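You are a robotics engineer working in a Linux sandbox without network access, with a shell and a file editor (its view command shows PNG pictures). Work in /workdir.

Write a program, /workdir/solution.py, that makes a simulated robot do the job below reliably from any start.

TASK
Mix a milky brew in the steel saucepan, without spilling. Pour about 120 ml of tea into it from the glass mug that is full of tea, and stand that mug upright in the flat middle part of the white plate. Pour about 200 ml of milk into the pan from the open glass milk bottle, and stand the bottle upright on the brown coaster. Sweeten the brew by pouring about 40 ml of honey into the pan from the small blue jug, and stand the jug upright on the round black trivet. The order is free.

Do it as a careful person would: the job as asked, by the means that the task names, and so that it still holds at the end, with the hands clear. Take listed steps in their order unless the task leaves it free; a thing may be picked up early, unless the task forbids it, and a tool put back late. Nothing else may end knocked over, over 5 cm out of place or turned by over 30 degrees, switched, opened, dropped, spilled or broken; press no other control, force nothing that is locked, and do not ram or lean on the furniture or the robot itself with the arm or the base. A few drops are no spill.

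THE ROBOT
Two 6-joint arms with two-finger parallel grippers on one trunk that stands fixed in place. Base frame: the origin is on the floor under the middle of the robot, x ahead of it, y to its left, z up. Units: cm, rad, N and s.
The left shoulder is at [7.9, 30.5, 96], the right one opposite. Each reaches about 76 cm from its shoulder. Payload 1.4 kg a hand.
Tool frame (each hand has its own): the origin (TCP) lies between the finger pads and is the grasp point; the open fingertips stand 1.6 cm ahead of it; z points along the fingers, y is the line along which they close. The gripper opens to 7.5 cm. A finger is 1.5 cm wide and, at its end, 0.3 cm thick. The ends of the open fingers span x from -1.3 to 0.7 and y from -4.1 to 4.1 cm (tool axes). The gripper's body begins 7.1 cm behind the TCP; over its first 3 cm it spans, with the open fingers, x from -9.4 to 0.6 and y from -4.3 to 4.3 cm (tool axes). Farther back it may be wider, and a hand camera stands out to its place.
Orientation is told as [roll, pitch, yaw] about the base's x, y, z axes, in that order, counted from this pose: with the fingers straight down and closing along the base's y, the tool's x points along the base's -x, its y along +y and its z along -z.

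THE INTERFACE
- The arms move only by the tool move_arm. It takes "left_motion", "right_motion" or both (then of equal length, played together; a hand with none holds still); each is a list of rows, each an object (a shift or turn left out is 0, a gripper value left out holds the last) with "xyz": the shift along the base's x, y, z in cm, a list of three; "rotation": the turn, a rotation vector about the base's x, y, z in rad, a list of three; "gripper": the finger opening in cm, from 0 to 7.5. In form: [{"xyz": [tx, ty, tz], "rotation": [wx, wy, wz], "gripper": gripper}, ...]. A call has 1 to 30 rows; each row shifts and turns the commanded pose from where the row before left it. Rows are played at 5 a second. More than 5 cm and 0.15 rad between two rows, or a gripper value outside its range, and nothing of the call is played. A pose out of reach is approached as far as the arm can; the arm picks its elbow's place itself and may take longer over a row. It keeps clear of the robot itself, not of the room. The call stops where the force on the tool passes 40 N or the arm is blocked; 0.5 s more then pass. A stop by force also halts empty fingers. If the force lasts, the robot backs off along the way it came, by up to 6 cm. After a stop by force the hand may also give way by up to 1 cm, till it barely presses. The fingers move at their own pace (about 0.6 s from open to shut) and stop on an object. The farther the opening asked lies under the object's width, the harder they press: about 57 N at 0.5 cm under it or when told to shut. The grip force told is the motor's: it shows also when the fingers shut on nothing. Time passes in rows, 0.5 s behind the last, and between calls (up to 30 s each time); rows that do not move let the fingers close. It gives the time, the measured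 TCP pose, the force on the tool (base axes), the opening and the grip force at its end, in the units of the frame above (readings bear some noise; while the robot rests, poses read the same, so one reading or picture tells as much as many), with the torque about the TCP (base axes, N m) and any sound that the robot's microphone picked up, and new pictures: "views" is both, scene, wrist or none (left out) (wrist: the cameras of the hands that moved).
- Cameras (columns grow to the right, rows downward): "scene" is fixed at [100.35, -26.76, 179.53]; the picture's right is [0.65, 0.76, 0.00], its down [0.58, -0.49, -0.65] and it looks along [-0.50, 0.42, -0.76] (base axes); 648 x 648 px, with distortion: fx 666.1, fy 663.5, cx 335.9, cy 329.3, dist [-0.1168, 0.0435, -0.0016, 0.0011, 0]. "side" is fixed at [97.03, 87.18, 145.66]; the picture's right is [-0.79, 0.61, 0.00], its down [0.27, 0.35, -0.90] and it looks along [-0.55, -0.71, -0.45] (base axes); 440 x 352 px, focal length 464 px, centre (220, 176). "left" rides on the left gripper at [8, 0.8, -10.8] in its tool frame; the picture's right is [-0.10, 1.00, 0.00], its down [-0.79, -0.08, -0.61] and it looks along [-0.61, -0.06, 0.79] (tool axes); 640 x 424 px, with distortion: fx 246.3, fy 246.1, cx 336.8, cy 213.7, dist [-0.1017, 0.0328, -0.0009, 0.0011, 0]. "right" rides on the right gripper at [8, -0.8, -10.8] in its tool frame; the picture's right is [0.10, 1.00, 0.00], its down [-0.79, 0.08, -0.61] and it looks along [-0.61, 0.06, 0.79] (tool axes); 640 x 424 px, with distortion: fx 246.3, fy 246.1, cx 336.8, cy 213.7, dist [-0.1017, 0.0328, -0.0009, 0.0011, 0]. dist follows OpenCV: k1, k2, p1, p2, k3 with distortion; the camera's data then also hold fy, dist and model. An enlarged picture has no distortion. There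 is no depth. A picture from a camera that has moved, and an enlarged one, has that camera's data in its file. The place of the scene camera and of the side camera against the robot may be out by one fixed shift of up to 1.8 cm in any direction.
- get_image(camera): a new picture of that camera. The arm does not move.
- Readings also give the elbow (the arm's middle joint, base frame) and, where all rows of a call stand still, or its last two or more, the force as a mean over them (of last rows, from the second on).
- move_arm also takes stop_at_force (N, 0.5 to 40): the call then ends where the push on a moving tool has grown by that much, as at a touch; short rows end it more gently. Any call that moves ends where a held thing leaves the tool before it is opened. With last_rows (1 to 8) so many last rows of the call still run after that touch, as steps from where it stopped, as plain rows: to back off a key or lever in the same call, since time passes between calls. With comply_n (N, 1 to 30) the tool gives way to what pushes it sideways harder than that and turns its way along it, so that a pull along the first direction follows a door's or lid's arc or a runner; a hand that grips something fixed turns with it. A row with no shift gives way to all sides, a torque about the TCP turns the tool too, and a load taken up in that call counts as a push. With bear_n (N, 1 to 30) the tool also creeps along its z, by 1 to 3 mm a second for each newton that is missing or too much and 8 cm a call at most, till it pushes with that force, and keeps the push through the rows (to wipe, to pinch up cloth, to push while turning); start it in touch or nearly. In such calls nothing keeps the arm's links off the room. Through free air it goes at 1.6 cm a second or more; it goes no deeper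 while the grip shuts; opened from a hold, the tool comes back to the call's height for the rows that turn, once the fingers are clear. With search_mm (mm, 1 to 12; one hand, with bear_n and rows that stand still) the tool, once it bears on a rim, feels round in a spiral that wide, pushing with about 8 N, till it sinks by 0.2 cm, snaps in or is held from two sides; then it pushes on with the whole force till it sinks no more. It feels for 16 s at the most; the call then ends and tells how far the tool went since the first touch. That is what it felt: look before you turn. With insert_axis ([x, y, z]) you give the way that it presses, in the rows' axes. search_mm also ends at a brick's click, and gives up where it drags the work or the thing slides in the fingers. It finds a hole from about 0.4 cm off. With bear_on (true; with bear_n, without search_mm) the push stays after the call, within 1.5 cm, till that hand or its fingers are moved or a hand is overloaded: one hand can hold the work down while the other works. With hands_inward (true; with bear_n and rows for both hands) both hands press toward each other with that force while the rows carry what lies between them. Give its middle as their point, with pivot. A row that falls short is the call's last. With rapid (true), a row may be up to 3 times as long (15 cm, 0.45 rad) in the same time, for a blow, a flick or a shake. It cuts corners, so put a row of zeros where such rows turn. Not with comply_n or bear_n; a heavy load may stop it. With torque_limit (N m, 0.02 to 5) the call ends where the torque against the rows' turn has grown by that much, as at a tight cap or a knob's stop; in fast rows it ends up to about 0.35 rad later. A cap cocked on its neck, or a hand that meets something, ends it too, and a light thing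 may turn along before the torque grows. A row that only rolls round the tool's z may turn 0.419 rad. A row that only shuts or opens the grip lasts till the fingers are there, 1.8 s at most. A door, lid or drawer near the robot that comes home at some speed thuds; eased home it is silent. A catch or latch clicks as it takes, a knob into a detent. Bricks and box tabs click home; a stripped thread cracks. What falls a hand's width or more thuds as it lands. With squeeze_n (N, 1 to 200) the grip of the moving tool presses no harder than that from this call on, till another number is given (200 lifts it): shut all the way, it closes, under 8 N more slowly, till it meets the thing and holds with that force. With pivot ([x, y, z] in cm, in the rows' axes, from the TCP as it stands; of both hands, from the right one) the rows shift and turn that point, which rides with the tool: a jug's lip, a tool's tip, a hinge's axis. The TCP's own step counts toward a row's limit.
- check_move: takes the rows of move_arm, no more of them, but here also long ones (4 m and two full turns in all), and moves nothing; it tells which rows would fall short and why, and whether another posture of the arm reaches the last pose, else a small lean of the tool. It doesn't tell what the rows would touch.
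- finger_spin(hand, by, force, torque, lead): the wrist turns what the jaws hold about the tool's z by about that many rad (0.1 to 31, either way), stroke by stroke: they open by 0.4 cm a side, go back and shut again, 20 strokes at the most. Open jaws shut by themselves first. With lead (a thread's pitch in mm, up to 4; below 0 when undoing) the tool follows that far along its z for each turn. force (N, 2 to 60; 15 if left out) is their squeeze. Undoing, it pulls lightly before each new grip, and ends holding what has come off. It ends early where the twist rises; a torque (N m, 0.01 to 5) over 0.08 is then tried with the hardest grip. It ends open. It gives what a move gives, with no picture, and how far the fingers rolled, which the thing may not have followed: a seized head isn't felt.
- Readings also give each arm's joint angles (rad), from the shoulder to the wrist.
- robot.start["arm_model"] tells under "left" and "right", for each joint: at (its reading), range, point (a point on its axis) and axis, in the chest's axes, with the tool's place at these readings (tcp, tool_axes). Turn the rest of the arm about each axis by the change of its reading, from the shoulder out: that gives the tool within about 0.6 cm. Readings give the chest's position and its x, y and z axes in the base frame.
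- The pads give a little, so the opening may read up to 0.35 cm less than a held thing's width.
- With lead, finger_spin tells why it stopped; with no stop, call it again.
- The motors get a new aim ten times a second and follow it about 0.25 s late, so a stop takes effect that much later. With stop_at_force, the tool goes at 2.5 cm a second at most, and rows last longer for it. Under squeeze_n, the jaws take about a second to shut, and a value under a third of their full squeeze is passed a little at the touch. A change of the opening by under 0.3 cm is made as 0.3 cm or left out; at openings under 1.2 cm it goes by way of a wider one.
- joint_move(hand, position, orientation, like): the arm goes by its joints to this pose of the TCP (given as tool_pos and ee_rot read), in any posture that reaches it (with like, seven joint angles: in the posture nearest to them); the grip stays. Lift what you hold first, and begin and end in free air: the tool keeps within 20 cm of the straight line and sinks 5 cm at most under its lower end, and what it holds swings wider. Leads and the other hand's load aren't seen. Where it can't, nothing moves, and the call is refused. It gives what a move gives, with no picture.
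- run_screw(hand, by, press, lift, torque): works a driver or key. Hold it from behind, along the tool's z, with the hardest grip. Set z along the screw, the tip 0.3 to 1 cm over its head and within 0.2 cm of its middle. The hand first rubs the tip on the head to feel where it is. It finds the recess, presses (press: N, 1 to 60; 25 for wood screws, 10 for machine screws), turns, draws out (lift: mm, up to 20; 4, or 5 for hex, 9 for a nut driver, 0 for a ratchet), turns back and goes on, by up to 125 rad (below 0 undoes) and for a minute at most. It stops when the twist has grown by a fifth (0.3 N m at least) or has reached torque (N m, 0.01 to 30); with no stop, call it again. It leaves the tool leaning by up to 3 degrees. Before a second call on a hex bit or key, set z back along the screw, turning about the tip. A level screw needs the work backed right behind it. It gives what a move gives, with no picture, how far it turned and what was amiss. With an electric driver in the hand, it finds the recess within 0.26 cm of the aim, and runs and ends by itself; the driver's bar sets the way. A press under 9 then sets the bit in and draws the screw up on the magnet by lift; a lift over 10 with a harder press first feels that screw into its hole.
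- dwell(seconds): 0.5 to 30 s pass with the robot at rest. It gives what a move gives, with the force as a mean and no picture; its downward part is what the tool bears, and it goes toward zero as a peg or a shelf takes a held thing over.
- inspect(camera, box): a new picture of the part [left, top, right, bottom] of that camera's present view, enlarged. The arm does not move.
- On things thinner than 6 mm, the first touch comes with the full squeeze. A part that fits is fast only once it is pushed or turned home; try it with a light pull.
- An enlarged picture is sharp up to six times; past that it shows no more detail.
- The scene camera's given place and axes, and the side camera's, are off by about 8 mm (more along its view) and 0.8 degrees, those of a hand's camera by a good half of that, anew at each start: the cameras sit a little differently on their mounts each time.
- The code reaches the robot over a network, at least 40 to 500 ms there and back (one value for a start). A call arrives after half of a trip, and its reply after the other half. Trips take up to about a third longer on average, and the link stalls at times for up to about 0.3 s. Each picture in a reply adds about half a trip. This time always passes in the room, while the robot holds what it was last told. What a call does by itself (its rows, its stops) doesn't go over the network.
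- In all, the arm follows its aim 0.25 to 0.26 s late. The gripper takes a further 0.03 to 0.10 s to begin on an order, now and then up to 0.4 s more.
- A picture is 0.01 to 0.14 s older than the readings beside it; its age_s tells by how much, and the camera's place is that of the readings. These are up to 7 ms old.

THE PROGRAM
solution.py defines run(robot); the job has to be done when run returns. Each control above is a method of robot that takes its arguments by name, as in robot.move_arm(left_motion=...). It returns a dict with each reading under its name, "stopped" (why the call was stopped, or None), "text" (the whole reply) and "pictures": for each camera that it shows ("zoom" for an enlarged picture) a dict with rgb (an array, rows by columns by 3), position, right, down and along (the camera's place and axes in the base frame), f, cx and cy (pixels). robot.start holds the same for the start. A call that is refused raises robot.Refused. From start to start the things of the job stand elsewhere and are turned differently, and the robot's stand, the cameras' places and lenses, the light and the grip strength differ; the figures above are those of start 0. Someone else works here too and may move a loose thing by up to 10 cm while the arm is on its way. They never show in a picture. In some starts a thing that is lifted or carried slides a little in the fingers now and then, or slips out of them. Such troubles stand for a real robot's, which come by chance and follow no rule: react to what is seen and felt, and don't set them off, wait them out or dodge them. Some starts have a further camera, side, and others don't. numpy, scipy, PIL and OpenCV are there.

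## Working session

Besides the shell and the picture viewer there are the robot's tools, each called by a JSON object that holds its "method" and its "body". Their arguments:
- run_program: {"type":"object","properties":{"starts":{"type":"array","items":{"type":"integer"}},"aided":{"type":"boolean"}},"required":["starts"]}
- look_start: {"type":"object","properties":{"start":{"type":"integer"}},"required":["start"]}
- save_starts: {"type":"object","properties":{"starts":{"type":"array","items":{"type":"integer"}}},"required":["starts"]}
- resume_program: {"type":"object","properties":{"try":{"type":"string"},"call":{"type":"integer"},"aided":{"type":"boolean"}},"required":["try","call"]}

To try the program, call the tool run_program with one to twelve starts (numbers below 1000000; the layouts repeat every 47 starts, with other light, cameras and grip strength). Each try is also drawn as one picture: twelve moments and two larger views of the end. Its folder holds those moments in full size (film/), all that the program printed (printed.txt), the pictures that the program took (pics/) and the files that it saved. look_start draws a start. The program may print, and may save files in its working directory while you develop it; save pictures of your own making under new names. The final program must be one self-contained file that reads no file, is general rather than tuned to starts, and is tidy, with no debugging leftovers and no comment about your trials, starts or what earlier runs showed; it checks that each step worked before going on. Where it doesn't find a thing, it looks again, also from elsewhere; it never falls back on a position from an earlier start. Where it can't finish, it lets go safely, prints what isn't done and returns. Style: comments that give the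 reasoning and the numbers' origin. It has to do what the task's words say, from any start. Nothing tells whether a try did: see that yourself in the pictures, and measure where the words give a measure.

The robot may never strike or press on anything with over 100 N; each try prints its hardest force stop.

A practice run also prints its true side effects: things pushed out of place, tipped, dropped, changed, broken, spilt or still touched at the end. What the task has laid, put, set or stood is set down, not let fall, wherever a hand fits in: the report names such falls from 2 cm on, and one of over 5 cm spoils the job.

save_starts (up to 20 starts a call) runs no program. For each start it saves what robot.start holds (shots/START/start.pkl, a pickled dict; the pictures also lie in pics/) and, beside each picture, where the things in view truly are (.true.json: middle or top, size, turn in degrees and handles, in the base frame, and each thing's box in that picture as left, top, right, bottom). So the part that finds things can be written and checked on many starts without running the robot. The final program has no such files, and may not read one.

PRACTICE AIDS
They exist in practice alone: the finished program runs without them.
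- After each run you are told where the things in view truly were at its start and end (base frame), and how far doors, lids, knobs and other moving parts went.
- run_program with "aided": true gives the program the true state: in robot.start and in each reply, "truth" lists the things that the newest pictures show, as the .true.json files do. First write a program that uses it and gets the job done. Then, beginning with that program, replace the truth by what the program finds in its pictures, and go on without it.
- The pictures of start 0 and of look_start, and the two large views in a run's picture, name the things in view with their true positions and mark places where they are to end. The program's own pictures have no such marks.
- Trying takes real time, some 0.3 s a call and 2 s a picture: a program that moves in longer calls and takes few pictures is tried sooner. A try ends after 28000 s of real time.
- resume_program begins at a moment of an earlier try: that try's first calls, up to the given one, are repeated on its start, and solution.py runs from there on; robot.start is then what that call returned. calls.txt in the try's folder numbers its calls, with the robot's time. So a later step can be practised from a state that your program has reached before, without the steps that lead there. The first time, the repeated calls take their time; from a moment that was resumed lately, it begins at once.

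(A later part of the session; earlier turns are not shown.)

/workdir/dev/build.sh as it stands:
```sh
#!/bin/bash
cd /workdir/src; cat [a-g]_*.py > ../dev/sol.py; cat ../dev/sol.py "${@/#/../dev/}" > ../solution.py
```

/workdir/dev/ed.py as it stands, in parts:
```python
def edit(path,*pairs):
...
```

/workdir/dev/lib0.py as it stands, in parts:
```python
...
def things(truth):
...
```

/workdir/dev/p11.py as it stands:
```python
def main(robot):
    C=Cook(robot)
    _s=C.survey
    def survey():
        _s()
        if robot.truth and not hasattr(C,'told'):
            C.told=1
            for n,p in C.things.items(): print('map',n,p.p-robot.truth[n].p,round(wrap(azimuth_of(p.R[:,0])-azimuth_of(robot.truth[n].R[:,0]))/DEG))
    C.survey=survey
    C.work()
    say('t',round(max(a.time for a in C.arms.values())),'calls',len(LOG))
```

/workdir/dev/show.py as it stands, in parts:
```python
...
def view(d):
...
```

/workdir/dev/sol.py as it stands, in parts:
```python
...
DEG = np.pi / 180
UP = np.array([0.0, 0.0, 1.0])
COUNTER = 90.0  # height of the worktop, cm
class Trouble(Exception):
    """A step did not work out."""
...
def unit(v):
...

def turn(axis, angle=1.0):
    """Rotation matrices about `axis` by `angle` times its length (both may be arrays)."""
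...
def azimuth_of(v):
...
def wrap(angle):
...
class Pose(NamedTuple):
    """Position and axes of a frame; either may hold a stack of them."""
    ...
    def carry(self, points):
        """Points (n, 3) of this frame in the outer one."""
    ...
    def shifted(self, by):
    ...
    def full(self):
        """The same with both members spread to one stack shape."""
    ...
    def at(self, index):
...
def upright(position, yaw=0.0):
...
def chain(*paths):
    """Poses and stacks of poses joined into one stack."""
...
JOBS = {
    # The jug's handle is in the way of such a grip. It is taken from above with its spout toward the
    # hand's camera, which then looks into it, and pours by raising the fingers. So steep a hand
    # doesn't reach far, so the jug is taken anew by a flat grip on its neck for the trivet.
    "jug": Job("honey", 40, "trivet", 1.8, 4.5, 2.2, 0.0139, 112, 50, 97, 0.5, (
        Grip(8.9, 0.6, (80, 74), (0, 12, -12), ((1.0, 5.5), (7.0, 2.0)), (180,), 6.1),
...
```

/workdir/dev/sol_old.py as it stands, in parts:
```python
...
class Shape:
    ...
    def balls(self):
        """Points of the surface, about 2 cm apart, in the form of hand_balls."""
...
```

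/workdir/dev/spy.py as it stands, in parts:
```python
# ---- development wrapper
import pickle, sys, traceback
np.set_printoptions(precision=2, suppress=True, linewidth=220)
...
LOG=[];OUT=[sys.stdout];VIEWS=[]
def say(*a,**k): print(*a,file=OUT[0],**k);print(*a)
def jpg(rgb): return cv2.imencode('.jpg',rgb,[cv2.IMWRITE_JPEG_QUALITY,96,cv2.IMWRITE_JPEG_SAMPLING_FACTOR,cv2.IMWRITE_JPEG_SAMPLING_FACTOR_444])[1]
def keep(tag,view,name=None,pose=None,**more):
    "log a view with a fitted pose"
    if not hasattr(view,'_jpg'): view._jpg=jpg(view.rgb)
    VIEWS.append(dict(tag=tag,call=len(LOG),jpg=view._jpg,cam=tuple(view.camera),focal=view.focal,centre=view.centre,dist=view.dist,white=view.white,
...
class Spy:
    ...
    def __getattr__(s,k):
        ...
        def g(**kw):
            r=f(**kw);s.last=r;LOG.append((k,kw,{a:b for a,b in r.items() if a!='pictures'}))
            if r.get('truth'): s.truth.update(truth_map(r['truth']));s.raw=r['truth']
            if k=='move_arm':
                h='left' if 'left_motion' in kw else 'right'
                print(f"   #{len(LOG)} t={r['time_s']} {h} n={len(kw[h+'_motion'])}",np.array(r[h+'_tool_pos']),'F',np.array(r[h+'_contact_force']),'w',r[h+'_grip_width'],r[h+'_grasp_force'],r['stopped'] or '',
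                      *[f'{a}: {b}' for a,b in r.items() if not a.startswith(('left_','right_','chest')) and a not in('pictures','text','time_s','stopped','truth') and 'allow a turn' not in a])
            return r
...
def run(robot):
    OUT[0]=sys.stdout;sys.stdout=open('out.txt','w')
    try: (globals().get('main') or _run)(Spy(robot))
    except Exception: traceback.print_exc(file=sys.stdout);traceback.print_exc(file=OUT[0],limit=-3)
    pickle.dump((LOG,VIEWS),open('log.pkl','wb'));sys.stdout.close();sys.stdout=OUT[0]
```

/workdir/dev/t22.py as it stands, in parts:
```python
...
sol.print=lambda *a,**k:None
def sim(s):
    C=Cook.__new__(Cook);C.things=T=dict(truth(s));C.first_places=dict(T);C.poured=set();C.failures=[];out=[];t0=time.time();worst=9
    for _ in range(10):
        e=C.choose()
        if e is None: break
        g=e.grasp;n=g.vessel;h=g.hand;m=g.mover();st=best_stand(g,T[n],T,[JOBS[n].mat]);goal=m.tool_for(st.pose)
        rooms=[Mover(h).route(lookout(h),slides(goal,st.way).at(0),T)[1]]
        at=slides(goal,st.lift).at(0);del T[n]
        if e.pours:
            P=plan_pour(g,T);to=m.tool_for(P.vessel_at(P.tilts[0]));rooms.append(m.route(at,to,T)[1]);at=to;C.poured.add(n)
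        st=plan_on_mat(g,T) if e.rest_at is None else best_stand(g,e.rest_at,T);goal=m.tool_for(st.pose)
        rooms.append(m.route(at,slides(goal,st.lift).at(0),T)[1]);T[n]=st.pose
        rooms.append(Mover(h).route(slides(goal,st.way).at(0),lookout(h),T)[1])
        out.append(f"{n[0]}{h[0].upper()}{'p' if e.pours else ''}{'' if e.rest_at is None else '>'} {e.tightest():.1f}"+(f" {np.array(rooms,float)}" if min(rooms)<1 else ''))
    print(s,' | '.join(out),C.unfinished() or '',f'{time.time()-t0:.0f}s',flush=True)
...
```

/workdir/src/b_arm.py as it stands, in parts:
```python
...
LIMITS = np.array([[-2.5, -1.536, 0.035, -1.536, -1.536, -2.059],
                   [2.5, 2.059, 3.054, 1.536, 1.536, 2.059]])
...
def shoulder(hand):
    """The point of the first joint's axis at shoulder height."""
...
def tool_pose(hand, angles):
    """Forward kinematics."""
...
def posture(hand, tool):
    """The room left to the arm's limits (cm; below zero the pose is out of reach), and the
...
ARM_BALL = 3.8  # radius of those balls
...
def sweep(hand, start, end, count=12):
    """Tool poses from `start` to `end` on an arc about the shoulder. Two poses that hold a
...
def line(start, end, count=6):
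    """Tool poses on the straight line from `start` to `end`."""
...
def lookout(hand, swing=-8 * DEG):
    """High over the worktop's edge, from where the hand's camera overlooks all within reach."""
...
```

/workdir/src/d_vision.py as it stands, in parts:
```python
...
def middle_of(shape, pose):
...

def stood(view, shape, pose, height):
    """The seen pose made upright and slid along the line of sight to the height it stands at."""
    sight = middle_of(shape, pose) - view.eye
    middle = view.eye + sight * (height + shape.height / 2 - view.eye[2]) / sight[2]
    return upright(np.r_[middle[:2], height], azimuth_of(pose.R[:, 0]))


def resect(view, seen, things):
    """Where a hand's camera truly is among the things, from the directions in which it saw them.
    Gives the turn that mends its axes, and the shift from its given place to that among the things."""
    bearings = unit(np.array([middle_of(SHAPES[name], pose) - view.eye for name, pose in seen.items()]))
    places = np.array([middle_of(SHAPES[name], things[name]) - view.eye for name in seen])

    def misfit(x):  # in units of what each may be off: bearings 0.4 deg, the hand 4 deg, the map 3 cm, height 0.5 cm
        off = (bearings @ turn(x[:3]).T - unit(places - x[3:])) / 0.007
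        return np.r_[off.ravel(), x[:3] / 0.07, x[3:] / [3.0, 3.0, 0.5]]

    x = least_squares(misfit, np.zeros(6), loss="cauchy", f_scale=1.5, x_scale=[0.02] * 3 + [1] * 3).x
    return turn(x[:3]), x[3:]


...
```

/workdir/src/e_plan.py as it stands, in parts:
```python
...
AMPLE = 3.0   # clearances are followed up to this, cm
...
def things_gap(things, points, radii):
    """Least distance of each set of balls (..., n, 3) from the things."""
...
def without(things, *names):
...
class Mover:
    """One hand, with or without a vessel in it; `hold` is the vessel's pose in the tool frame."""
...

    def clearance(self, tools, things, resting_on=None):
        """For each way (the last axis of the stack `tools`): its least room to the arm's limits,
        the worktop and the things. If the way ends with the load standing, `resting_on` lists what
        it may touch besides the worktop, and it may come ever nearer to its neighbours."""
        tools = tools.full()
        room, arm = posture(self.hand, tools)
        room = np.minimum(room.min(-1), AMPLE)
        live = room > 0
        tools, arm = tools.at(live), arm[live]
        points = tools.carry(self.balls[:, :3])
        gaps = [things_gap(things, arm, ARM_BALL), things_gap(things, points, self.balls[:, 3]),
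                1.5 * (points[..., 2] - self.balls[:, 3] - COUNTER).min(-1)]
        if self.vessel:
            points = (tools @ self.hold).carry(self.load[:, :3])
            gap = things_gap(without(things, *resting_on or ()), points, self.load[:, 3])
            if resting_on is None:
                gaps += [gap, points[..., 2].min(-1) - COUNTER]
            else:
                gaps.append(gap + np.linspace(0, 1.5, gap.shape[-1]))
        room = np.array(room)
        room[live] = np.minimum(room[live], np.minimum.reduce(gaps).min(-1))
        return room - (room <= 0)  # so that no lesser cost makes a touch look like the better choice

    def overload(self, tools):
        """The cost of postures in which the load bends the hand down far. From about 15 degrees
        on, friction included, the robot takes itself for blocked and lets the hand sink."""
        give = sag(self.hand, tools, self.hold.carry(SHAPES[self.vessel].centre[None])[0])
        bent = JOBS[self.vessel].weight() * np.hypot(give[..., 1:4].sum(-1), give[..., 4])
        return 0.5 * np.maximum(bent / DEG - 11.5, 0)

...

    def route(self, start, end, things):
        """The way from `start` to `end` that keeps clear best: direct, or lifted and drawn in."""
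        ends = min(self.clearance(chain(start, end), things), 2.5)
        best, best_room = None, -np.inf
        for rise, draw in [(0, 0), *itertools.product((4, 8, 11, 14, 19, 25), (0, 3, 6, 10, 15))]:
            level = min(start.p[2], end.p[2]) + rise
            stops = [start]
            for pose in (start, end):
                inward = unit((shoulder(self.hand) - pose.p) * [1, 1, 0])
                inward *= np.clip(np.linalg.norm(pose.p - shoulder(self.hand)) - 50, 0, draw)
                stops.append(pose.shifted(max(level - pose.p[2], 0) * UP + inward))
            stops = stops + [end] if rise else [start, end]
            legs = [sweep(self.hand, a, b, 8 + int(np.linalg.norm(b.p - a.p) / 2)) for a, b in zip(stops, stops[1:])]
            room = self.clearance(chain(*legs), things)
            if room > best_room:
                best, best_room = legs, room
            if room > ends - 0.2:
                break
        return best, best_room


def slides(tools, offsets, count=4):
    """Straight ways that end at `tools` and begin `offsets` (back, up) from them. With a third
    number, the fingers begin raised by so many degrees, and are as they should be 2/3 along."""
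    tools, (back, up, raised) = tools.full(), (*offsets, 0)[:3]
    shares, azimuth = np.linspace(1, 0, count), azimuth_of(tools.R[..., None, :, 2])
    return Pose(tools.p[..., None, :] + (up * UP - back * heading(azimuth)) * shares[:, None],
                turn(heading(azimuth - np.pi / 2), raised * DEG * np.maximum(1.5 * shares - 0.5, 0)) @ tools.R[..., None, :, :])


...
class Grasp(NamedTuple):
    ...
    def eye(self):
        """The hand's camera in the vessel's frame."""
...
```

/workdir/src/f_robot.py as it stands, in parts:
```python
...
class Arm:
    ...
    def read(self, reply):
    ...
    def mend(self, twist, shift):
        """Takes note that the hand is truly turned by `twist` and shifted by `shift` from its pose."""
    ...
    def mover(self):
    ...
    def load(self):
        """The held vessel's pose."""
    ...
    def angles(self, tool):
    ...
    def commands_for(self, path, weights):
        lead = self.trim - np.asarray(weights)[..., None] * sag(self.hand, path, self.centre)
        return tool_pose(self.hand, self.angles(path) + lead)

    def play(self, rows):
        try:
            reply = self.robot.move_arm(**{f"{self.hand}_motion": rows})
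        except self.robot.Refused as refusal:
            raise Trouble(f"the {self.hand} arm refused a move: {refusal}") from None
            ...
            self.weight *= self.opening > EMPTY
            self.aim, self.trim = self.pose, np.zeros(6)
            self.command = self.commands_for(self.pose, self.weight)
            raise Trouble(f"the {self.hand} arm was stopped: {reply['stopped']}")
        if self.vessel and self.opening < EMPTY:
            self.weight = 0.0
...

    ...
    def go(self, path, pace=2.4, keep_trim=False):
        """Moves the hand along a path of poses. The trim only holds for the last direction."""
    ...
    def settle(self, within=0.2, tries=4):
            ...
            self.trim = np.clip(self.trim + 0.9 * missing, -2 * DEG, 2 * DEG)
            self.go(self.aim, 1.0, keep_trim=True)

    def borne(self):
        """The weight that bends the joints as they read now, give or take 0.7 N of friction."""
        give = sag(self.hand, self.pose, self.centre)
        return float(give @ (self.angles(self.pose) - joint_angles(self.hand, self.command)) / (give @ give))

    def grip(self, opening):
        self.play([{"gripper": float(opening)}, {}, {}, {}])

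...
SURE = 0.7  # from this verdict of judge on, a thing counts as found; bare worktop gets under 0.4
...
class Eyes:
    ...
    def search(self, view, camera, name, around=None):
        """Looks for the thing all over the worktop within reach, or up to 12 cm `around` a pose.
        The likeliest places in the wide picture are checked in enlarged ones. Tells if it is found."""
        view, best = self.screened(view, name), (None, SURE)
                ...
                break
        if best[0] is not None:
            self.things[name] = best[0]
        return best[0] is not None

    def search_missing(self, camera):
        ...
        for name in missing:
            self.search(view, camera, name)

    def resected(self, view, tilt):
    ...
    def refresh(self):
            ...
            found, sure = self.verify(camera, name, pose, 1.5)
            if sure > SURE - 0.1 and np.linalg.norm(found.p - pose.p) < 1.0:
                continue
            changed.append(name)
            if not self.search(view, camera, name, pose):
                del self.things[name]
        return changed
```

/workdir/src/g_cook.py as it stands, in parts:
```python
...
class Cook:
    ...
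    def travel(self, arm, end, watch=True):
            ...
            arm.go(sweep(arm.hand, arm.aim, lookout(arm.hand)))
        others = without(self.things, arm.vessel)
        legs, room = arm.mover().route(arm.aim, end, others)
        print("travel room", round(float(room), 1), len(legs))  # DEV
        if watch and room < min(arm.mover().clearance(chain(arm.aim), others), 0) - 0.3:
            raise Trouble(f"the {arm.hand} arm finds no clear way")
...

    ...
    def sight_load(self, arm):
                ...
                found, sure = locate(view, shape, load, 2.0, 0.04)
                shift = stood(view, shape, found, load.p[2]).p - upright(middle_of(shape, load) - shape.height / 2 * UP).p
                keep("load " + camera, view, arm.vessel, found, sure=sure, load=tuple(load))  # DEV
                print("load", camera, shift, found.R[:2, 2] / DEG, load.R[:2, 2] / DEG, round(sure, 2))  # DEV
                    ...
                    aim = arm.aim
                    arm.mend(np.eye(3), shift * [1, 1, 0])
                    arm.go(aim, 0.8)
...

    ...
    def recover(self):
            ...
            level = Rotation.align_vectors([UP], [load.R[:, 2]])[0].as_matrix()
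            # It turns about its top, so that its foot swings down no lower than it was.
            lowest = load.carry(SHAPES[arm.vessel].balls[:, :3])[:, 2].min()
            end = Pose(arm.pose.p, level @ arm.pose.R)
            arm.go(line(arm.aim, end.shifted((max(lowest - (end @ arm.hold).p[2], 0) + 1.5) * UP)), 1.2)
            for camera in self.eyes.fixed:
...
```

```bash
cd /workdir/dev; export OMP_NUM_THREADS=1 OPENBLAS_NUM_THREADS=1
python3 - <<'E'
from ed import edit
edit('e_plan.py',
('    def clearance(self, tools','    def overload(','''    def gaps(self, tools, arm, things, resting_on=None):
        """At each pose of the ways (the last axis of the stack `tools`), the least gap to the worktop
        and the things. If a way ends with the load standing, `resting_on` lists what it may touch
        besides the worktop, and it may come ever nearer to its neighbours."""
        points = tools.carry(self.balls[:, :3])
        gaps = [things_gap(things, arm, ARM_BALL), things_gap(things, points, self.balls[:, 3]),
                1.5 * (points[..., 2] - self.balls[:, 3] - COUNTER).min(-1)]
        if self.vessel:
            points = (tools @ self.hold).carry(self.load[:, :3])
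            gap = things_gap(without(things, *resting_on or ()), points, self.load[:, 3])
            if resting_on is None:
                gaps += [gap, points[..., 2].min(-1) - COUNTER]
            else:
                gaps.append(gap + np.linspace(0, 1.5, gap.shape[-1]))
        return np.minimum.reduce(gaps)

    def clearance(self, tools, things, resting_on=None):
        """For each way, its least gap or room to the arm's limits."""
        tools = tools.full()
        room, arm = posture(self.hand, tools)
        room = np.array(np.minimum(room.min(-1), AMPLE))
        live = room > 0
        room[live] = np.minimum(room[live], self.gaps(tools.at(live), arm[live], things, resting_on).min(-1))
        return room - (room <= 0)  # so that no lesser cost makes a touch look like the better choice

'''),
('    def route(self','def slides(','''    def detours(self, start, end):
        """Ways from `start` to `end` as lists of stops, the plainest first: direct, or lifted and drawn
        in. A steep hand can't rise far, so it may also take on the flatter pitch for the lifted part."""
        yield [start, end]
        flatter = max(start, end, key=lambda pose: pose.R[2, 2])
        options = itertools.product((4, 8, 11, 14, 19, 25), (0, 3, 6, 10, 15), range(1 + (abs(start.R[2, 2] - end.R[2, 2]) > 0.1)))
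        for rise, draw, flatten in sorted(options, key=lambda option: np.dot(option, [1, 1.5, 8])):
            stops = [start]
            for pose in (start, end):
                outward = (pose.p - shoulder(self.hand)) * [1, 1, 0]
                swing = azimuth_of(outward) - azimuth_of(flatter.p - shoulder(self.hand))
                place = pose.p - unit(outward) * np.clip(np.linalg.norm(outward) - 27, 0, draw)
                place[2] = max(place[2], min(start.p[2], end.p[2]) + rise)
                stops.append(Pose(place, turn(UP, swing) @ flatter.R if flatten else pose.R))
            yield stops + [end]

    def route(self, start, end, things):
        """The legs of the first detour that keeps well clear, else of the one that lacks least,
        and whether it is safe: no nearer to anything than its ends are, or than 1 cm."""
        best, least = None, np.inf
        for stops in self.detours(start, end):
            legs = [sweep(self.hand, a, b, 8 + int(np.linalg.norm(b.p - a.p) / 2)) for a, b in zip(stops, stops[1:])]
            path = chain(*legs)
            room, arm = posture(self.hand, path)
            run = np.r_[0, np.cumsum(np.linalg.norm(np.diff(path.p, axis=0), axis=1))]
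            lack = 2 * shortfall(room, run, 0.5)
            if lack < least:
                gaps = self.gaps(path, arm, things)
                safe = shortfall(gaps, 0 * run, 1.0) < 0.4 and shortfall(room, 0 * run, 0.0) < 1.0
                lack = max(lack, shortfall(gaps, run, 2.5)) + 3 * (not safe)
                if lack < least:
                    best, least = ([leg for leg in legs if not np.allclose(leg.R[0], leg.R[-1]) or np.ptp(leg.p, axis=0).any()], safe), lack
                    self.dev = round(float(lack), 1), round(float(gaps.min()), 1), round(float(room.min()), 1)  # DEV
            if least < 0.3:
                break
        return best


def shortfall(room, run, wanted):
    """By how much the room along a way is less than wanted. Near the ends, which may be tight, it
    only has to grow by a quarter of the way `run` from them."""
    return (np.minimum(np.minimum(room[0] + run / 4, room[-1] + (run[-1] - run) / 4), wanted) - room).max()


'''))
edit('f_robot.py',
('''        return tool_pose(self.hand, self.angles(path) + lead)
''','''        return tool_pose(self.hand, np.clip(self.angles(path) + lead, LIMITS[0] + 0.005, LIMITS[1] - 0.005))

    def start_afresh(self):
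        """Takes the command to be what holds the hand where it is."""
        self.trim = np.zeros(6)
        self.command = self.commands_for(self.pose, self.weight)
'''),
('''            self.aim, self.trim = self.pose, np.zeros(6)
            self.command = self.commands_for(self.pose, self.weight)
            raise Trouble(f"the {self.hand} arm was stopped: {reply['stopped']}")
''','''            self.aim = self.pose
            self.start_afresh()
            raise Trouble(f"the {self.hand} arm was stopped: {reply['stopped']}")
        if "out of reach" in reply["text"]:  # the robot has cut the command short
            self.start_afresh()
'''),
('''            self.go(self.aim, 1.0, keep_trim=True)

''','''            self.go(self.aim, 1.0, keep_trim=True)
        missing = np.linalg.norm(self.aim.p - self.pose.p)
        if missing > 1.5:
            self.aim = self.pose
            self.start_afresh()
            self.go(self.aim, 1.0)
            raise Trouble(f"the {self.hand} hand stays {missing:.1f} cm short of its aim")

'''),
('''        The likeliest places in the wide picture are checked in enlarged ones. Tells if it is found."""''','''        The likeliest places in the wide picture are checked in enlarged ones. Gives its pose or None."""'''),
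('''        if best[0] is not None:
            self.things[name] = best[0]
        return best[0] is not None
''','''        return best[0]
'''),
('''            self.search(view, camera, name)
''','''            found = self.search(view, camera, name)
            if found is not None:
                self.things[name] = found
'''),
('''            if sure > SURE - 0.1 and np.linalg.norm(found.p - pose.p) < 1.0:
                continue
            changed.append(name)
            if not self.search(view, camera, name, pose):
                del self.things[name]
''','''            if sure < SURE - 0.1:
                found = self.search(view, camera, name, pose)
            print("  found", found and (found.p - pose.p, round(wrap(azimuth_of(found.R[:, 0]) - azimuth_of(pose.R[:, 0])) / DEG)), round(sure, 2))  # DEV
            if found is None:
                del self.things[name]
            elif np.linalg.norm(found.p - pose.p) > 1.2 or (name == "pan" and found.R[:, 0] @ pose.R[:, 0] < np.cos(5 * DEG)):
                self.things[name] = found
            else:
                continue
            changed.append(name)
'''))
edit('g_cook.py',
('''        legs, room = arm.mover().route(arm.aim, end, others)
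''','''        mover = arm.mover()
        legs, safe = mover.route(arm.aim, end, self.things)
'''),
("        others = without(self.things, arm.vessel)\n",""),
('print("travel room", round(float(room), 1), len(legs))','print("travel", mover.dev, len(legs))'),
("if watch and room < min(arm.mover().clearance(chain(arm.aim), others), 0) - 0.3:","if watch and not safe:"),
('''                shift = stood(view, shape, found, load.p[2]).p - upright(middle_of(shape, load) - shape.height / 2 * UP).p
''','''                shift = at_height(view, middle_of(shape, found), middle_of(shape, load)[2]) - middle_of(shape, load)
'''),
("arm.mend(np.eye(3), shift * [1, 1, 0])","arm.mend(np.eye(3), shift)"),
('''            # It turns about its top, so that its foot swings down no lower than it was.
''','''            # The hand rises as it turns, so that the foot swings down no lower than the vessel was.
'''),
("arm.go(line(arm.aim, end.shifted((max(lowest - (end @ arm.hold).p[2], 0) + 1.5) * UP)), 1.2)",
 '''if load.R[2, 2] < np.cos((JOBS[arm.vessel].dry - 3) * DEG):
                arm.go(line(arm.aim, end.shifted((max(lowest - (end @ arm.hold).p[2], 0) + 1.5) * UP)), 1.2)'''))
edit('d_vision.py',
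('def stood(','def resect(','''def at_height(view, point, height):
    """The point slid along the line of sight to that height: a picture tells distance poorly."""
    return view.eye + (point - view.eye) * (height - view.eye[2]) / (point[2] - view.eye[2])


def stood(view, shape, pose, height):
    """The seen pose made upright and brought to the height that the thing stands at."""
    middle = at_height(view, middle_of(shape, pose), height + shape.height / 2)
    return upright(np.r_[middle[:2], height], azimuth_of(pose.R[:, 0]))


'''))
s=open('t22.py').read()
s=s.replace("def sim(s):","def rt(m,a,b,T):\n    legs,safe=m.route(a,b,T);return m.dev\ndef sim(s):").replace("Mover(h).route(lookout(h),slides(goal,st.way).at(0),T)[1]","rt(Mover(h),lookout(h),slides(goal,st.way).at(0),T)").replace("m.route(at,to,T)[1]","rt(m,at,to,T)").replace("m.route(at,slides(goal,st.lift).at(0),T)[1]","rt(m,at,slides(goal,st.lift).at(0),T)").replace("Mover(h).route(slides(goal,st.way).at(0),lookout(h),T)[1]","rt(Mover(h),slides(goal,st.way).at(0),lookout(h),T)")
s=s.replace("""(f" {np.array(rooms,float)}" if min(rooms)<1 else '')""","''.join(f' {i}{r}' for i,r in enumerate(rooms) if r[0]>0.6)")
open('t22.py','w').write(s)
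E
./build.sh spy.py p11.py; python3 t22.py "[0,4,10]" & python3 t22.py "[1,8,6]"; wait
```

```text
0 jLp> 1.8 | jR 1.9 | mLp 1.6 | bLp 1.6  15s
1 jL> 1.3 | jLp> 1.3 | jR 1.3 | mRp 1.8 | bLp 1.2  18s
8 jRp> 1.8 | jR 2.1 | mRp 1.7 | bRp> 1.1 | bL 2.2  16s
4 jL> -0.1 | jLp> -0.1 | jL -0.1 1(1.8, 0.6, 0.6) | mLp 1.6 | bLp 1.1  23s
6 jR> 1.8 | jLp> 1.8 | jR 1.9 | mLp 1.6 | bLp 1.5  23s
10 jR> 1.8 | jLp> 1.8 | jR 2.0 | mLp> 1.6 0(0.7, 1.4, 2.8) | mR 2.2 | bLp 1.5  25s
```

```bash
cd /workdir/dev; export OMP_NUM_THREADS=1 OPENBLAS_NUM_THREADS=1
python3 - <<'E'
s=open('spy.py').read()
s=s.replace("def say(*a,**k): print(*a,file=OUT[0],**k);print(*a)","""TR=[0]
def say(*a,**k):
    print(*[str(x)[:90] for x in a],file=OUT[0],**k);print(*a)
    TR[0]+=a[0]=='Trouble:'
    if TR[0]>=4 and a[0]=='Trouble:': raise RuntimeError('dev stop')""")
s=s.replace("            r=f(**kw);s.last=r;","            if len(LOG)>760: raise RuntimeError('dev cap')\n            t0=time.time();r=f(**kw);WAIT[k]=WAIT.get(k,0)+time.time()-t0;s.last=r;")
s=s.replace("import pickle, sys, traceback","import pickle, sys, traceback, time\nWAIT={}")
s=s.replace("traceback.print_exc(file=OUT[0],limit=-3)","print(traceback.format_exc(limit=-2)[-400:],file=OUT[0])")
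s=s.replace("    pickle.dump((LOG","    print('wait',{k:round(v) for k,v in WAIT.items()},'cpu',round(time.process_time()))\n    pickle.dump((LOG")
open('spy.py','w').write(s)
E
./build.sh spy.py p11.py; (python3 t22.py "[s for s in range(47) if s not in (0,4,10,1,8,6)][::2]" > /tmp/a.txt & python3 t22.py "[s for s in range(47) if s not in (0,4,10,1,8,6)][1::2]" > /tmp/b.txt; wait); sort -n /tmp/a.txt /tmp/b.txt
```

```text
2 jR> 1.8 | jLp> 1.8 | jR 2.0 | mLp 1.6 0(0.7, 1.4, 2.8) | bLp 1.5  22s
3 jLp> 1.8 | jR 2.1 | mLp 1.6 | bLp 1.7  16s
5 jR> 1.8 | jLp> 1.8 | jR 2.0 | mLp 1.6 0(0.7, 1.4, 2.8) | bLp 1.6  23s
7 jR> 1.8 | jLp> 1.8 | jR 2.1 | mLp 1.5 0(0.7, 1.4, 2.8) | bLp 1.6  22s
9 jR> 1.4 | jLp> 1.4 | jR 1.4 | mLp 1.6 | bLp 1.6  23s
11 jLp> -0.1 | jR -0.1 | mLp 1.6 | bLp 1.1  17s
12 jLp> 0.0 | jR 0.0 | mLp 1.6 | bLp 1.2  20s
13 jLp> 1.5 | jR 1.9 | mLp 1.6 | bLp 1.6  17s
14 jLp> 1.0 | jR 1.0 1(1.0, 1.6, -0.0) | mLp> 1.6 | mR 2.1 | bLp 1.0  21s
15 jR> 1.8 | jLp> 1.8 | jR 1.9 | mLp 1.6 | bLp 1.5  27s
16 jR> 1.8 | jLp> 1.8 | jR 2.1 | mLp 1.6 | bLp 1.6  26s
17 jL> 1.8 | jRp> 1.8 | jR 2.1 | mRp 1.7 | bL> 1.1 | bRp 1.2  27s
18 jR> 1.0 | jLp> 1.0 | jR 1.0 1(1.5, 1.0, 0.6) | mLp 1.6 | bLp 1.0  29s
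19 jR> 1.8 | jLp> 1.8 | jR 1.9 | mLp 1.6 | bLp 1.5  25s
20 jR> 1.8 | jLp> 1.8 | jR 2.0 | mLp 1.6 0(0.7, 1.4, 2.8) | bLp 1.5  26s
21 jLp> 1.8 | jR 1.9 | mLp 1.6 | bLp 1.2  18s
22 jR> 1.8 | jLp> 1.8 | jR 1.9 | mLp 1.6 | bLp 1.6  23s
23 jR> 1.8 | jLp> 1.8 | jR 2.1 | mRp 1.8 | bLp 1.2  23s
24 jR> 1.8 | jLp> 1.8 | jR 2.1 | mLp 1.6 | bLp 1.7  22s
25 jL> 1.8 | jRp> 1.8 | jR 2.1 | mRp 1.7 | bLp 0.3  21s
26 jLp> 1.8 | jR 1.9 | mLp 1.6 | bLp 1.6  16s
27 jR> 1.8 | jLp> 1.8 | jR 1.9 | mLp 1.6 | bLp 1.6  22s
28 jRp> 1.8 | jR 2.1 | mRp 1.7 | bRp 1.6  14s
29 jR> 1.8 | jLp> 1.8 | jR 2.0 | mLp> 1.6 0(0.7, 1.4, 2.8) | mR 2.2 | bLp 1.5  27s
30 jR> 1.4 | jLp> 1.4 | jR 1.4 | mLp 1.6 | bLp 1.6  23s
31 jR> 1.4 | jLp> 1.4 | jR 1.4 | mLp 1.6 | bLp 1.6  23s
32 jR> 1.8 | jLp> 1.8 | jR 2.0 | mLp> 1.6 0(0.7, 1.4, 2.8) | mR 2.2 | bLp 1.5  26s
33 jR> 1.4 | jLp> 1.4 | jR 1.4 | mLp 1.6 | bLp 1.6  23s
34 jLp> 1.6 | jR 1.9 | mLp 1.6 | bLp 1.6  16s
35 jR> -0.2 | jLp> -0.2 | jL -0.1 1(1.8, 0.6, 0.6) | mLp 1.6 | bLp 1.1  23s
36 jLp> 1.8 | jR 2.1 | mLp> 1.6 0(0.7, 1.4, 2.8) | mR 2.2 | bLp 1.6  17s
37 jLp> 1.8 | jR 2.0 | mLp 1.2 0(0.7, 1.4, 2.8) | bLp 1.6  16s
38 jR> 1.8 | jLp> 1.8 | jR 2.1 | mLp> 1.6 0(0.7, 1.4, 2.8) | mR 2.2 | bLp 1.6  23s
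39 jL> 1.8 | jRp> 1.8 | jR 2.2 | mRp 1.7 | bRp 1.3  19s
40 jR> 1.8 | jLp> 1.8 | jR 1.9 | mLp 1.6 | bLp 1.6  22s
41 jR> 0.6 | jLp> 0.6 | jL 0.6 | mLp 1.6 | bLp 1.7  23s
42 jLp> 1.8 | jR 2.0 | mRp 1.8 | bLp 1.2  14s
43 jLp> 1.4 | jR 1.4 | mLp 1.6 | bLp 1.6  15s
44 jLp> 0.6 | jR 0.6 | mLp 1.6 | bLp 1.2  17s
45 jR> 1.8 | jLp> 1.8 | jR 1.9 | mLp 1.6 | bLp 1.6  23s
46 jL> 1.8 | jRp> 1.8 | jR 2.1 | mRp 1.7 | bL> 1.1 | bRp 1.2  23s
```

```bash
(for i in $(seq 1 8); do sleep 100; top -bn1 | head -14 | tail -8 | cut -c1-90; done > /tmp/top.txt 2>&1 &)
```

```text
(no output)
```

{"method": "run_program", "body": {"starts": [0,1,4,8,10,53], "aided": true}}

```text
start 0: the program ran to its end; ended at 777 s after 518 calls; force stops 0; side effects: milk jug broken; spilled 90 ml or g; milk is still touched; milk jug was dropped, not set down; something was spilt; picture: runs/027_start0/film.png
truly, at the start (base frame, cm): glass mug middle [51.1, 5.9, 96.1], turned -135.0 degrees; steel saucepan middle [57.0, 16.0, 96.2], turned -90.0 degrees; white plate top [44.9, -16.2, 90.8], turned -97.0 degrees; glass milk bottle middle [61.6, 47.4, 99.4], turned 92.0 degrees; coaster top [46.0, 52.7, 90.6], turned -179.0 degrees; milk jug middle [40.3, 22.8, 95.0], turned 63.0 degrees; trivet top [70.0, 2.0, 91.8], turned -90.0 degrees; teaspoon middle [45.0, -40.0, 90.7], turned 0.0 degrees; white plate middle [44.9, -16.2, 91.0], turned -97.0 degrees; coaster middle [46.0, 52.7, 90.3], turned -179.0 degrees; tea cupboard drawer middle [59.2, -37.5, 77.9], slid to 0.0 (shut 0.0, open 47.5); top drawer unit drawer middle [59.1, 25.0, 77.9], slid to 0.0 (shut 0.0, open 47.5); tea strainer middle [66.5, -25.0, 92.4], turned 82.0 degrees; second drawer unit drawer middle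 [59.1, 25.0, 63.5], slid to 0.0 (shut 0.0, open 47.5); ginger slice middle [69.8, -49.2, 91.7], turned -90.0 degrees; ginger slice middle [68.2, -53.7, 91.7], turned -43.0 degrees
truly, at the end (base frame, cm): glass mug middle [43.4, -15.6, 96.9], turned 153.0 degrees; steel saucepan middle [59.8, 15.8, 96.2], turned -75.0 degrees; glass milk bottle middle [58.1, 24.2, 113.3], turned 142.0 degrees; coaster top [46.0, 52.7, 90.6], turned -179.0 degrees; trivet top [70.0, 2.0, 91.8], turned -90.0 degrees; trivet middle [70.0, 2.0, 90.9], turned -90.0 degrees; dried flower middle [87.7, 32.3, 90.6], turned -90.0 degrees; teaspoon middle [45.0, -40.0, 90.7], turned 0.0 degrees; coaster middle [46.0, 52.7, 90.3], turned -179.0 degrees; dried flower middle [94.6, 32.8, 90.6], turned -90.0 degrees; honey dipper middle [92.7, 10.2, 90.8], turned -132.0 degrees; gold jar lid middle [82.0, -9.5, 99.2], turned -102.0 degrees
truly, parts that move: tea cupboard drawer slides from 0 (shut) to 475 (open) mm: 0 at the start, 0 to 0 on the way, 0 at the end; top drawer unit drawer slides from 0 (shut) to 475 (open) mm: 0 at the start, 0 to 0 on the way, 0 at the end; second drawer unit drawer slides from 0 (shut) to 475 (open) mm: 0 at the start, 0 to 0 on the way, 0 at the end; cooktop plus key slides from 0 (shut) to 2 (open) mm: -0 at the start, -0 to -0 on the way, -0 at the end; cooktop minus key slides from 0 (shut) to 2 (open) mm: -0 at the start, -0 to -0 on the way, -0 at the end; cooktop power key slides from 0 (shut) to 2 (open) mm: -0 at the start, -0 to -0 on the way, -0 at the end
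Trouble: the left arm was stopped: stopped in row 5 (left hand): the held thing left the tool; the 
Trouble: the left arm was stopped: stopped in row 14 (left hand): the held thing left the tool; the
Trouble: the fingers shut to 0.0 cm on the mug
mug 202 -> 116 bias 1.8; Trouble: the left hand stays 1.6 cm short of its aim
ling of the above exception, another exception occurred:

Traceback (most recent call last):
  File "solution.py", line 1988, in work
    say("Trouble:", trouble)  # DEV
    ~~~^^^^^^^^^^^^^^^^^^^^^
  File "solution.py", line 2017, in say
    if TR[0]>=4 and a[0]=='Trouble:': raise RuntimeError('dev stop')
                                      ^^^^^^^^^^^^^^^^^^^^^^^^^^^^^^
RuntimeError: dev stop

start 1: the program ran to its end; ended at 283 s after 195 calls; force stops 0; side effects: milk jug is still touched; picture: runs/027_start1/film.png
truly, at the start (base frame, cm): glass mug middle [51.1, -14.1, 96.1], turned -135.0 degrees; steel saucepan middle [57.0, -4.0, 96.2], turned -90.0 degrees; white plate top [46.7, -38.1, 90.8], turned -100.0 degrees; glass milk bottle middle [51.9, 38.1, 99.4], turned -1.0 degrees; coaster top [40.3, 28.5, 90.6], turned -175.0 degrees; milk jug middle [38.4, -11.1, 95.0], turned -98.0 degrees; trivet top [77.1, -11.6, 91.8], turned 87.0 degrees; coaster middle [40.3, 28.5, 90.3], turned -175.0 degrees; white plate middle [46.7, -38.1, 91.0], turned -100.0 degrees; teaspoon middle [45.0, -60.0, 90.7], turned 0.0 degrees; tea strainer middle [66.5, -45.0, 92.4], turned 82.0 degrees; top drawer unit drawer middle [59.1, 5.0, 77.9], slid to 0.0 (shut 0.0, open 47.5); tea cupboard drawer middle [59.2, -57.5, 77.9], slid to 0.0 (shut 0.0, open 47.5); cooktop plus key middle [67.8, 47.6, 95.8], slid to -0.0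 (shut 0.0, open 0.2); cooktop minus key middle [67.8, 52.7, 95.8], slid to -0.0 (shut 0.0, open 0.2)
truly, at the end (base frame, cm): glass mug middle [51.1, -14.1, 96.1], turned -135.0 degrees; steel saucepan middle [54.4, -5.6, 96.2], turned -71.0 degrees; white plate top [46.7, -38.1, 90.8], turned -100.0 degrees; glass milk bottle middle [51.9, 38.1, 99.4], turned -1.0 degrees; coaster top [40.3, 28.5, 90.6], turned -175.0 degrees; milk jug middle [40.0, -9.1, 97.6], turned -50.0 degrees; trivet top [77.1, -11.6, 91.8], turned 87.0 degrees; top drawer unit drawer middle [59.1, 5.0, 77.9], slid to 0.0 (shut 0.0, open 47.5); white plate middle [46.7, -38.1, 91.0], turned -100.0 degrees; coaster middle [40.3, 28.5, 90.3], turned -175.0 degrees; trivet middle [77.1, -11.6, 90.9], turned 87.0 degrees; second drawer unit drawer middle [59.1, 5.0, 63.5], slid to 0.0 (shut 0.0, open 47.5)
truly, parts that move: top drawer unit drawer slides from 0 (shut) to 475 (open) mm: 0 at the start, 0 to 0 on the way, 0 at the end; tea cupboard drawer slides from 0 (shut) to 475 (open) mm: 0 at the start, 0 to 0 on the way, 0 at the end; cooktop plus key slides from 0 (shut) to 2 (open) mm: -0 at the start, -0 to -0 on the way, -0 at the end; cooktop minus key slides from 0 (shut) to 2 (open) mm: -0 at the start, -0 to -0 on the way, -0 at the end; second drawer unit drawer slides from 0 (shut) to 475 (open) mm: 0 at the start, 0 to 0 on the way, 0 at the end
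Trouble: the right arm was stopped: stopped in row 9 (right hand): the arm was blocked; the command
Trouble: not where it was: pan
jug top 88.6; Trouble: not where it was: coaster
Trouble: the right hand stays 2.0 cm short of its aim
ling of the above exception, another exception occurred:

Traceback (most recent call last):
  File "solution.py", line 1988, in work
    say("Trouble:", trouble)  # DEV
    ~~~^^^^^^^^^^^^^^^^^^^^^
  File "solution.py", line 2017, in say
    if TR[0]>=4 and a[0]=='Trouble:': raise RuntimeError('dev stop')
                                      ^^^^^^^^^^^^^^^^^^^^^^^^^^^^^^
RuntimeError: dev stop

start 4: the program ran to its end; ended at 546 s after 376 calls; force stops 0; side effects: none; picture: runs/027_start4/film.png
truly, at the start (base frame, cm): glass mug middle [56.1, 10.9, 96.1], turned -135.0 degrees; steel saucepan middle [62.0, 21.0, 96.2], turned -90.0 degrees; white plate top [54.0, -12.3, 90.8], turned -3.0 degrees; glass milk bottle middle [60.0, 58.2, 99.4], turned 71.0 degrees; coaster top [45.4, 49.4, 90.6], turned -102.0 degrees; milk jug middle [44.3, 31.1, 95.0], turned 115.0 degrees; trivet top [75.0, 7.0, 91.8], turned -90.0 degrees; teaspoon middle [50.0, -35.0, 90.7], turned 0.0 degrees; coaster middle [45.4, 49.4, 90.3], turned -102.0 degrees; white plate middle [54.0, -12.3, 91.0], turned -3.0 degrees; top drawer unit drawer middle [64.1, 30.0, 77.9], slid to 0.0 (shut 0.0, open 47.5); tea cupboard drawer middle [64.2, -32.5, 77.9], slid to 0.0 (shut 0.0, open 47.5); second drawer unit drawer middle [64.1, 30.0, 63.5], slid to 0.0 (shut 0.0, open 47.5); tea strainer middle [71.5, -20.0, 92.4], turned 82.0 degrees
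truly, at the end (base frame, cm): glass mug middle [53.0, -13.0, 96.9], turned 150.0 degrees; steel saucepan middle [62.3, 20.8, 96.2], turned -88.0 degrees; white plate top [54.0, -12.3, 90.8], turned -3.0 degrees; glass milk bottle middle [45.3, 49.4, 100.0], turned 60.0 degrees; coaster top [45.5, 49.5, 90.6], turned -102.0 degrees; milk jug middle [75.6, 8.4, 96.8], turned -9.0 degrees; trivet top [75.0, 7.0, 91.8], turned -90.0 degrees; coaster middle [45.5, 49.5, 90.3], turned -102.0 degrees; teaspoon middle [50.0, -35.0, 90.7], turned 0.0 degrees
truly, parts that move: top drawer unit drawer slides from 0 (shut) to 475 (open) mm: 0 at the start, 0 to 0 on the way, 0 at the end; tea cupboard drawer slides from 0 (shut) to 475 (open) mm: 0 at the start, 0 to 0 on the way, 0 at the end; second drawer unit drawer slides from 0 (shut) to 475 (open) mm: 0 at the start, 0 to 0 on the way, 0 at the end; cooktop plus key slides from 0 (shut) to 2 (open) mm: -0 at the start, -0 to -0 on the way, -0 at the end
jug top 84.8; mug 205 -> 118 bias 6.6; bottle 330 -> 218 bias 3.8; t 546 calls 376

start 8: the program ran to its end; ended at 515 s after 304 calls; force stops 0; side effects: saucepan was pushed out of place; milk is still touched; picture: runs/027_start8/film.png
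truly, at the start (base frame, cm): glass mug middle [51.1, -24.1, 96.1], turned -135.0 degrees; steel saucepan middle [57.0, -14.0, 96.2], turned -90.0 degrees; white plate top [49.0, -41.0, 90.8], turned -90.0 degrees; glass milk bottle middle [40.3, 14.3, 99.4], turned 174.0 degrees; coaster top [46.1, 27.3, 90.6], turned -68.0 degrees; milk jug middle [38.9, -9.5, 95.0], turned 70.0 degrees; trivet top [70.0, -28.0, 91.8], turned -90.0 degrees; coaster middle [46.1, 27.3, 90.3], turned -68.0 degrees; white plate middle [49.0, -41.0, 91.0], turned -90.0 degrees; cooktop plus key middle [67.8, 37.6, 95.8], slid to -0.0 (shut 0.0, open 0.2); trivet middle [70.0, -28.0, 90.9], turned -90.0 degrees; top drawer unit drawer middle [59.1, -5.0, 77.9], slid to 0.0 (shut 0.0, open 47.5); cooktop minus key middle [67.8, 42.7, 95.8], slid to -0.0 (shut 0.0, open 0.2); pan cupboard drawer middle [59.2, 57.5, 77.9], slid to 0.0 (shut 0.0, open 47.5); tea strainer middle [66.5, -55.0, 92.4], turned 82.0 degrees; teaspoon middle [45.0, -70.0, 90.7], turned 0.0 degrees
truly, at the end (base frame, cm): glass mug middle [47.9, -41.2, 96.9], turned -167.0 degrees; steel saucepan middle [64.6, -19.2, 96.2], turned -93.0 degrees; white plate top [49.0, -41.0, 90.8], turned -90.0 degrees; glass milk bottle middle [41.9, 12.2, 99.6], turned 174.0 degrees; coaster top [46.1, 27.3, 90.6], turned -68.0 degrees; milk jug middle [69.9, -29.0, 96.8], turned 30.0 degrees; trivet top [70.0, -28.0, 91.8], turned -90.0 degrees; coaster middle [46.1, 27.3, 90.3], turned -68.0 degrees; cooktop plus key middle [67.8, 37.6, 95.8], slid to -0.0 (shut 0.0, open 0.2); top drawer unit drawer middle [59.1, -5.0, 77.9], slid to 0.0 (shut 0.0, open 47.5); cooktop minus key middle [67.8, 42.7, 95.8], slid to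 -0.0 (shut 0.0, open 0.2); wooden spoon middle [78.0, 26.5, 90.8], turned 2.0 degrees
truly, parts that move: cooktop plus key slides from 0 (shut) to 2 (open) mm: -0 at the start, -0 to -0 on the way, -0 at the end; top drawer unit drawer slides from 0 (shut) to 475 (open) mm: 0 at the start, 0 to 0 on the way, 0 at the end; cooktop minus key slides from 0 (shut) to 2 (open) mm: -0 at the start, -0 to -0 on the way, -0 at the end; pan cupboard drawer slides from 0 (shut) to 475 (open) mm: 0 at the start, 0 to 0 on the way, 0 at the end; second drawer unit drawer slides from 0 (shut) to 475 (open) mm: 0 at the start, 0 to 0 on the way, 0 at the end; tea cupboard drawer slides from 0 (shut) to 475 (open) mm: 0 at the start, 0 to 0 on the way, 0 at the end
jug top 83.3; mug 195 -> 124 bias 2.5; Trouble: the right arm was stopped: stopped in row 7 (right hand): the held thing left the tool; th
Trouble: not where it was: pan
Trouble: not where it was: pan
Trouble: the right hand stays 4.1 cm short of its aim
ling of the above exception, another exception occurred:

Traceback (most recent call last):
  File "solution.py", line 1988, in work
    say("Trouble:", trouble)  # DEV
    ~~~^^^^^^^^^^^^^^^^^^^^^
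  File "solution.py", line 2017, in say
    if TR[0]>=4 and a[0]=='Trouble:': raise RuntimeError('dev stop')
                                      ^^^^^^^^^^^^^^^^^^^^^^^^^^^^^^
RuntimeError: dev stop

start 10: the program ran to its end; ended at 616 s after 397 calls; force stops 0; side effects: none; picture: runs/027_start10/film.png
truly, at the start (base frame, cm): glass mug middle [51.1, -4.1, 96.1], turned -135.0 degrees; steel saucepan middle [57.0, 6.0, 96.2], turned -90.0 degrees; white plate top [48.7, -27.6, 90.8], turned 174.0 degrees; glass milk bottle middle [48.4, 45.2, 99.4], turned -175.0 degrees; coaster top [40.7, 32.0, 90.6], turned -107.0 degrees; milk jug middle [39.3, 14.8, 95.0], turned 115.0 degrees; trivet top [70.0, -8.0, 91.8], turned -90.0 degrees; coaster middle [40.7, 32.0, 90.3], turned -107.0 degrees; white plate middle [48.7, -27.6, 91.0], turned 174.0 degrees; teaspoon middle [45.0, -50.0, 90.7], turned 0.0 degrees; top drawer unit drawer middle [59.1, 15.0, 77.9], slid to 0.0 (shut 0.0, open 47.5); tea cupboard drawer middle [59.2, -47.5, 77.9], slid to 0.0 (shut 0.0, open 47.5); tea strainer middle [66.5, -35.0, 92.4], turned 82.0 degrees; second drawer unit drawer middle [59.1, 15.0, 63.5], slid to 0.0 (shut 0.0, open 47.5)
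truly, at the end (base frame, cm): glass mug middle [47.4, -27.6, 96.9], turned 177.0 degrees; steel saucepan middle [57.0, 5.8, 96.2], turned -90.0 degrees; white plate top [48.7, -27.6, 90.8], turned 174.0 degrees; glass milk bottle middle [41.9, 33.0, 100.0], turned 160.0 degrees; coaster top [40.7, 32.0, 90.6], turned -107.0 degrees; milk jug middle [71.4, -6.8, 96.8], turned 29.0 degrees; trivet top [70.0, -8.0, 91.8], turned -90.0 degrees; coaster middle [40.7, 32.0, 90.3], turned -107.0 degrees; teaspoon middle [45.0, -50.0, 90.7], turned 0.0 degrees; white plate middle [48.7, -27.6, 91.0], turned 174.0 degrees
truly, parts that move: top drawer unit drawer slides from 0 (shut) to 475 (open) mm: 0 at the start, 0 to 0 on the way, 0 at the end; tea cupboard drawer slides from 0 (shut) to 475 (open) mm: 0 at the start, 0 to 0 on the way, 0 at the end; second drawer unit drawer slides from 0 (shut) to 475 (open) mm: 0 at the start, 0 to 0 on the way, 0 at the end; cooktop plus key slides from 0 (shut) to 2 (open) mm: -0 at the start, -0 to -0 on the way, -0 at the end; cooktop minus key slides from 0 (shut) to 2 (open) mm: -0 at the start, -0 to -0 on the way, -0 at the end
jug top 85.0; Trouble: the right arm was stopped: stopped in row 5 (right hand): the arm was blocked; the command
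Trouble: the right hand stays 1.5 cm short of its aim
mug 205 -> 115 bias 4.1; bottle 328 -> 172 bias 14.0; t 615 calls 397

start 53: the program ran to its end; ended at 623 s after 403 calls; force stops 0; side effects: none; picture: runs/027_start53/film.png
truly, at the start (base frame, cm): glass mug middle [51.1, 5.9, 96.1], turned -135.0 degrees; steel saucepan middle [57.0, 16.0, 96.2], turned -90.0 degrees; white plate top [49.0, -11.0, 90.8], turned -90.0 degrees; glass milk bottle middle [56.1, 52.9, 99.4], turned -27.0 degrees; coaster top [43.2, 49.0, 90.6], turned 108.0 degrees; milk jug middle [39.8, 20.4, 95.0], turned 105.0 degrees; trivet top [70.0, 2.0, 91.8], turned -90.0 degrees; coaster middle [43.2, 49.0, 90.3], turned 108.0 degrees; teaspoon middle [45.0, -40.0, 90.7], turned 0.0 degrees; white plate middle [49.0, -11.0, 91.0], turned -90.0 degrees; tea cupboard drawer middle [59.2, -37.5, 77.9], slid to 0.0 (shut 0.0, open 47.5); top drawer unit drawer middle [59.1, 25.0, 77.9], slid to 0.0 (shut 0.0, open 47.5); tea strainer middle [66.5, -25.0, 92.4], turned 82.0 degrees; second drawer unit drawer middle [59.1, 25.0, 63.5], slid to 0.0 (shut 0.0, open 47.5); ginger slice middle [69.8, -49.2, 91.7], turned -90.0 degrees; ginger slice middle [68.2, -53.7, 91.7], turned -43.0 degrees
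truly, at the end (base frame, cm): glass mug middle [48.4, -9.0, 96.9], turned 148.0 degrees; steel saucepan middle [57.0, 16.0, 96.2], turned -90.0 degrees; white plate top [49.0, -11.0, 90.8], turned -90.0 degrees; glass milk bottle middle [43.4, 48.1, 100.0], turned 29.0 degrees; coaster top [43.4, 49.1, 90.6], turned 109.0 degrees; milk jug middle [72.9, -0.6, 96.8], turned -4.0 degrees; trivet top [70.0, 2.0, 91.8], turned -90.0 degrees; coaster middle [43.4, 49.1, 90.3], turned 109.0 degrees; teaspoon middle [45.0, -40.0, 90.7], turned 0.0 degrees
truly, parts that move: tea cupboard drawer slides from 0 (shut) to 475 (open) mm: 0 at the start, 0 to 0 on the way, 0 at the end; top drawer unit drawer slides from 0 (shut) to 475 (open) mm: 0 at the start, 0 to 0 on the way, 0 at the end; second drawer unit drawer slides from 0 (shut) to 475 (open) mm: 0 at the start, 0 to 0 on the way, 0 at the end; cooktop plus key slides from 0 (shut) to 2 (open) mm: -0 at the start, -0 to -0 on the way, -0 at the end; cooktop minus key slides from 0 (shut) to 2 (open) mm: -0 at the start, -0 to -0 on the way, -0 at the end; cooktop power key slides from 0 (shut) to 2 (open) mm: -0 at the start, -0 to -0 on the way, -0 at the end
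jug top 87.2; Trouble: the right hand stays 1.8 cm short of its aim
Trouble: not where it was: coaster
mug 207 -> 112 bias 5.0; bottle 328 -> 189 bias 6.5; t 623 calls 403
```

```bash
head -8 /tmp/top.txt; cd /workdir/runs; tail -qn1 027*/out.txt
```

```text
  PID USER      PR  NI    VIRT    RES    SHR S  %CPU  %MEM     TIME+ COMMAND
 3274 root      20   0       0      0      0 I   5.0   0.0   1:45.96 kdamond.0
    1 root      10 -10   74096  19772   9956 S   0.0   0.5   2:09.36 process_a+
    2 root      20   0       0      0      0 S   0.0   0.0   0:00.01 kthreadd
    3 root      20   0       0      0      0 S   0.0   0.0   0:00.00 pool_work+
    4 root       0 -20       0      0      0 I   0.0   0.0   0:00.00 kworker/R+
    5 root       0 -20       0      0      0 I   0.0   0.0   0:00.00 kworker/R+
    6 root       0 -20       0      0      0 I   0.0   0.0   0:00.00 kworker/R+
wait {'move_arm': 864, 'get_image': 190, 'inspect': 508, 'dwell': 8} cpu 131
wait {'move_arm': 383, 'get_image': 82, 'inspect': 113, 'dwell': 34} cpu 39
wait {'move_arm': 1170, 'get_image': 150, 'inspect': 75, 'dwell': 44} cpu 54
wait {'move_arm': 1143, 'get_image': 138, 'inspect': 80, 'dwell': 38} cpu 51
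wait {'move_arm': 998, 'get_image': 145, 'inspect': 105, 'dwell': 36} cpu 65
wait {'move_arm': 743, 'get_image': 141, 'inspect': 118, 'dwell': 34} cpu 46
```

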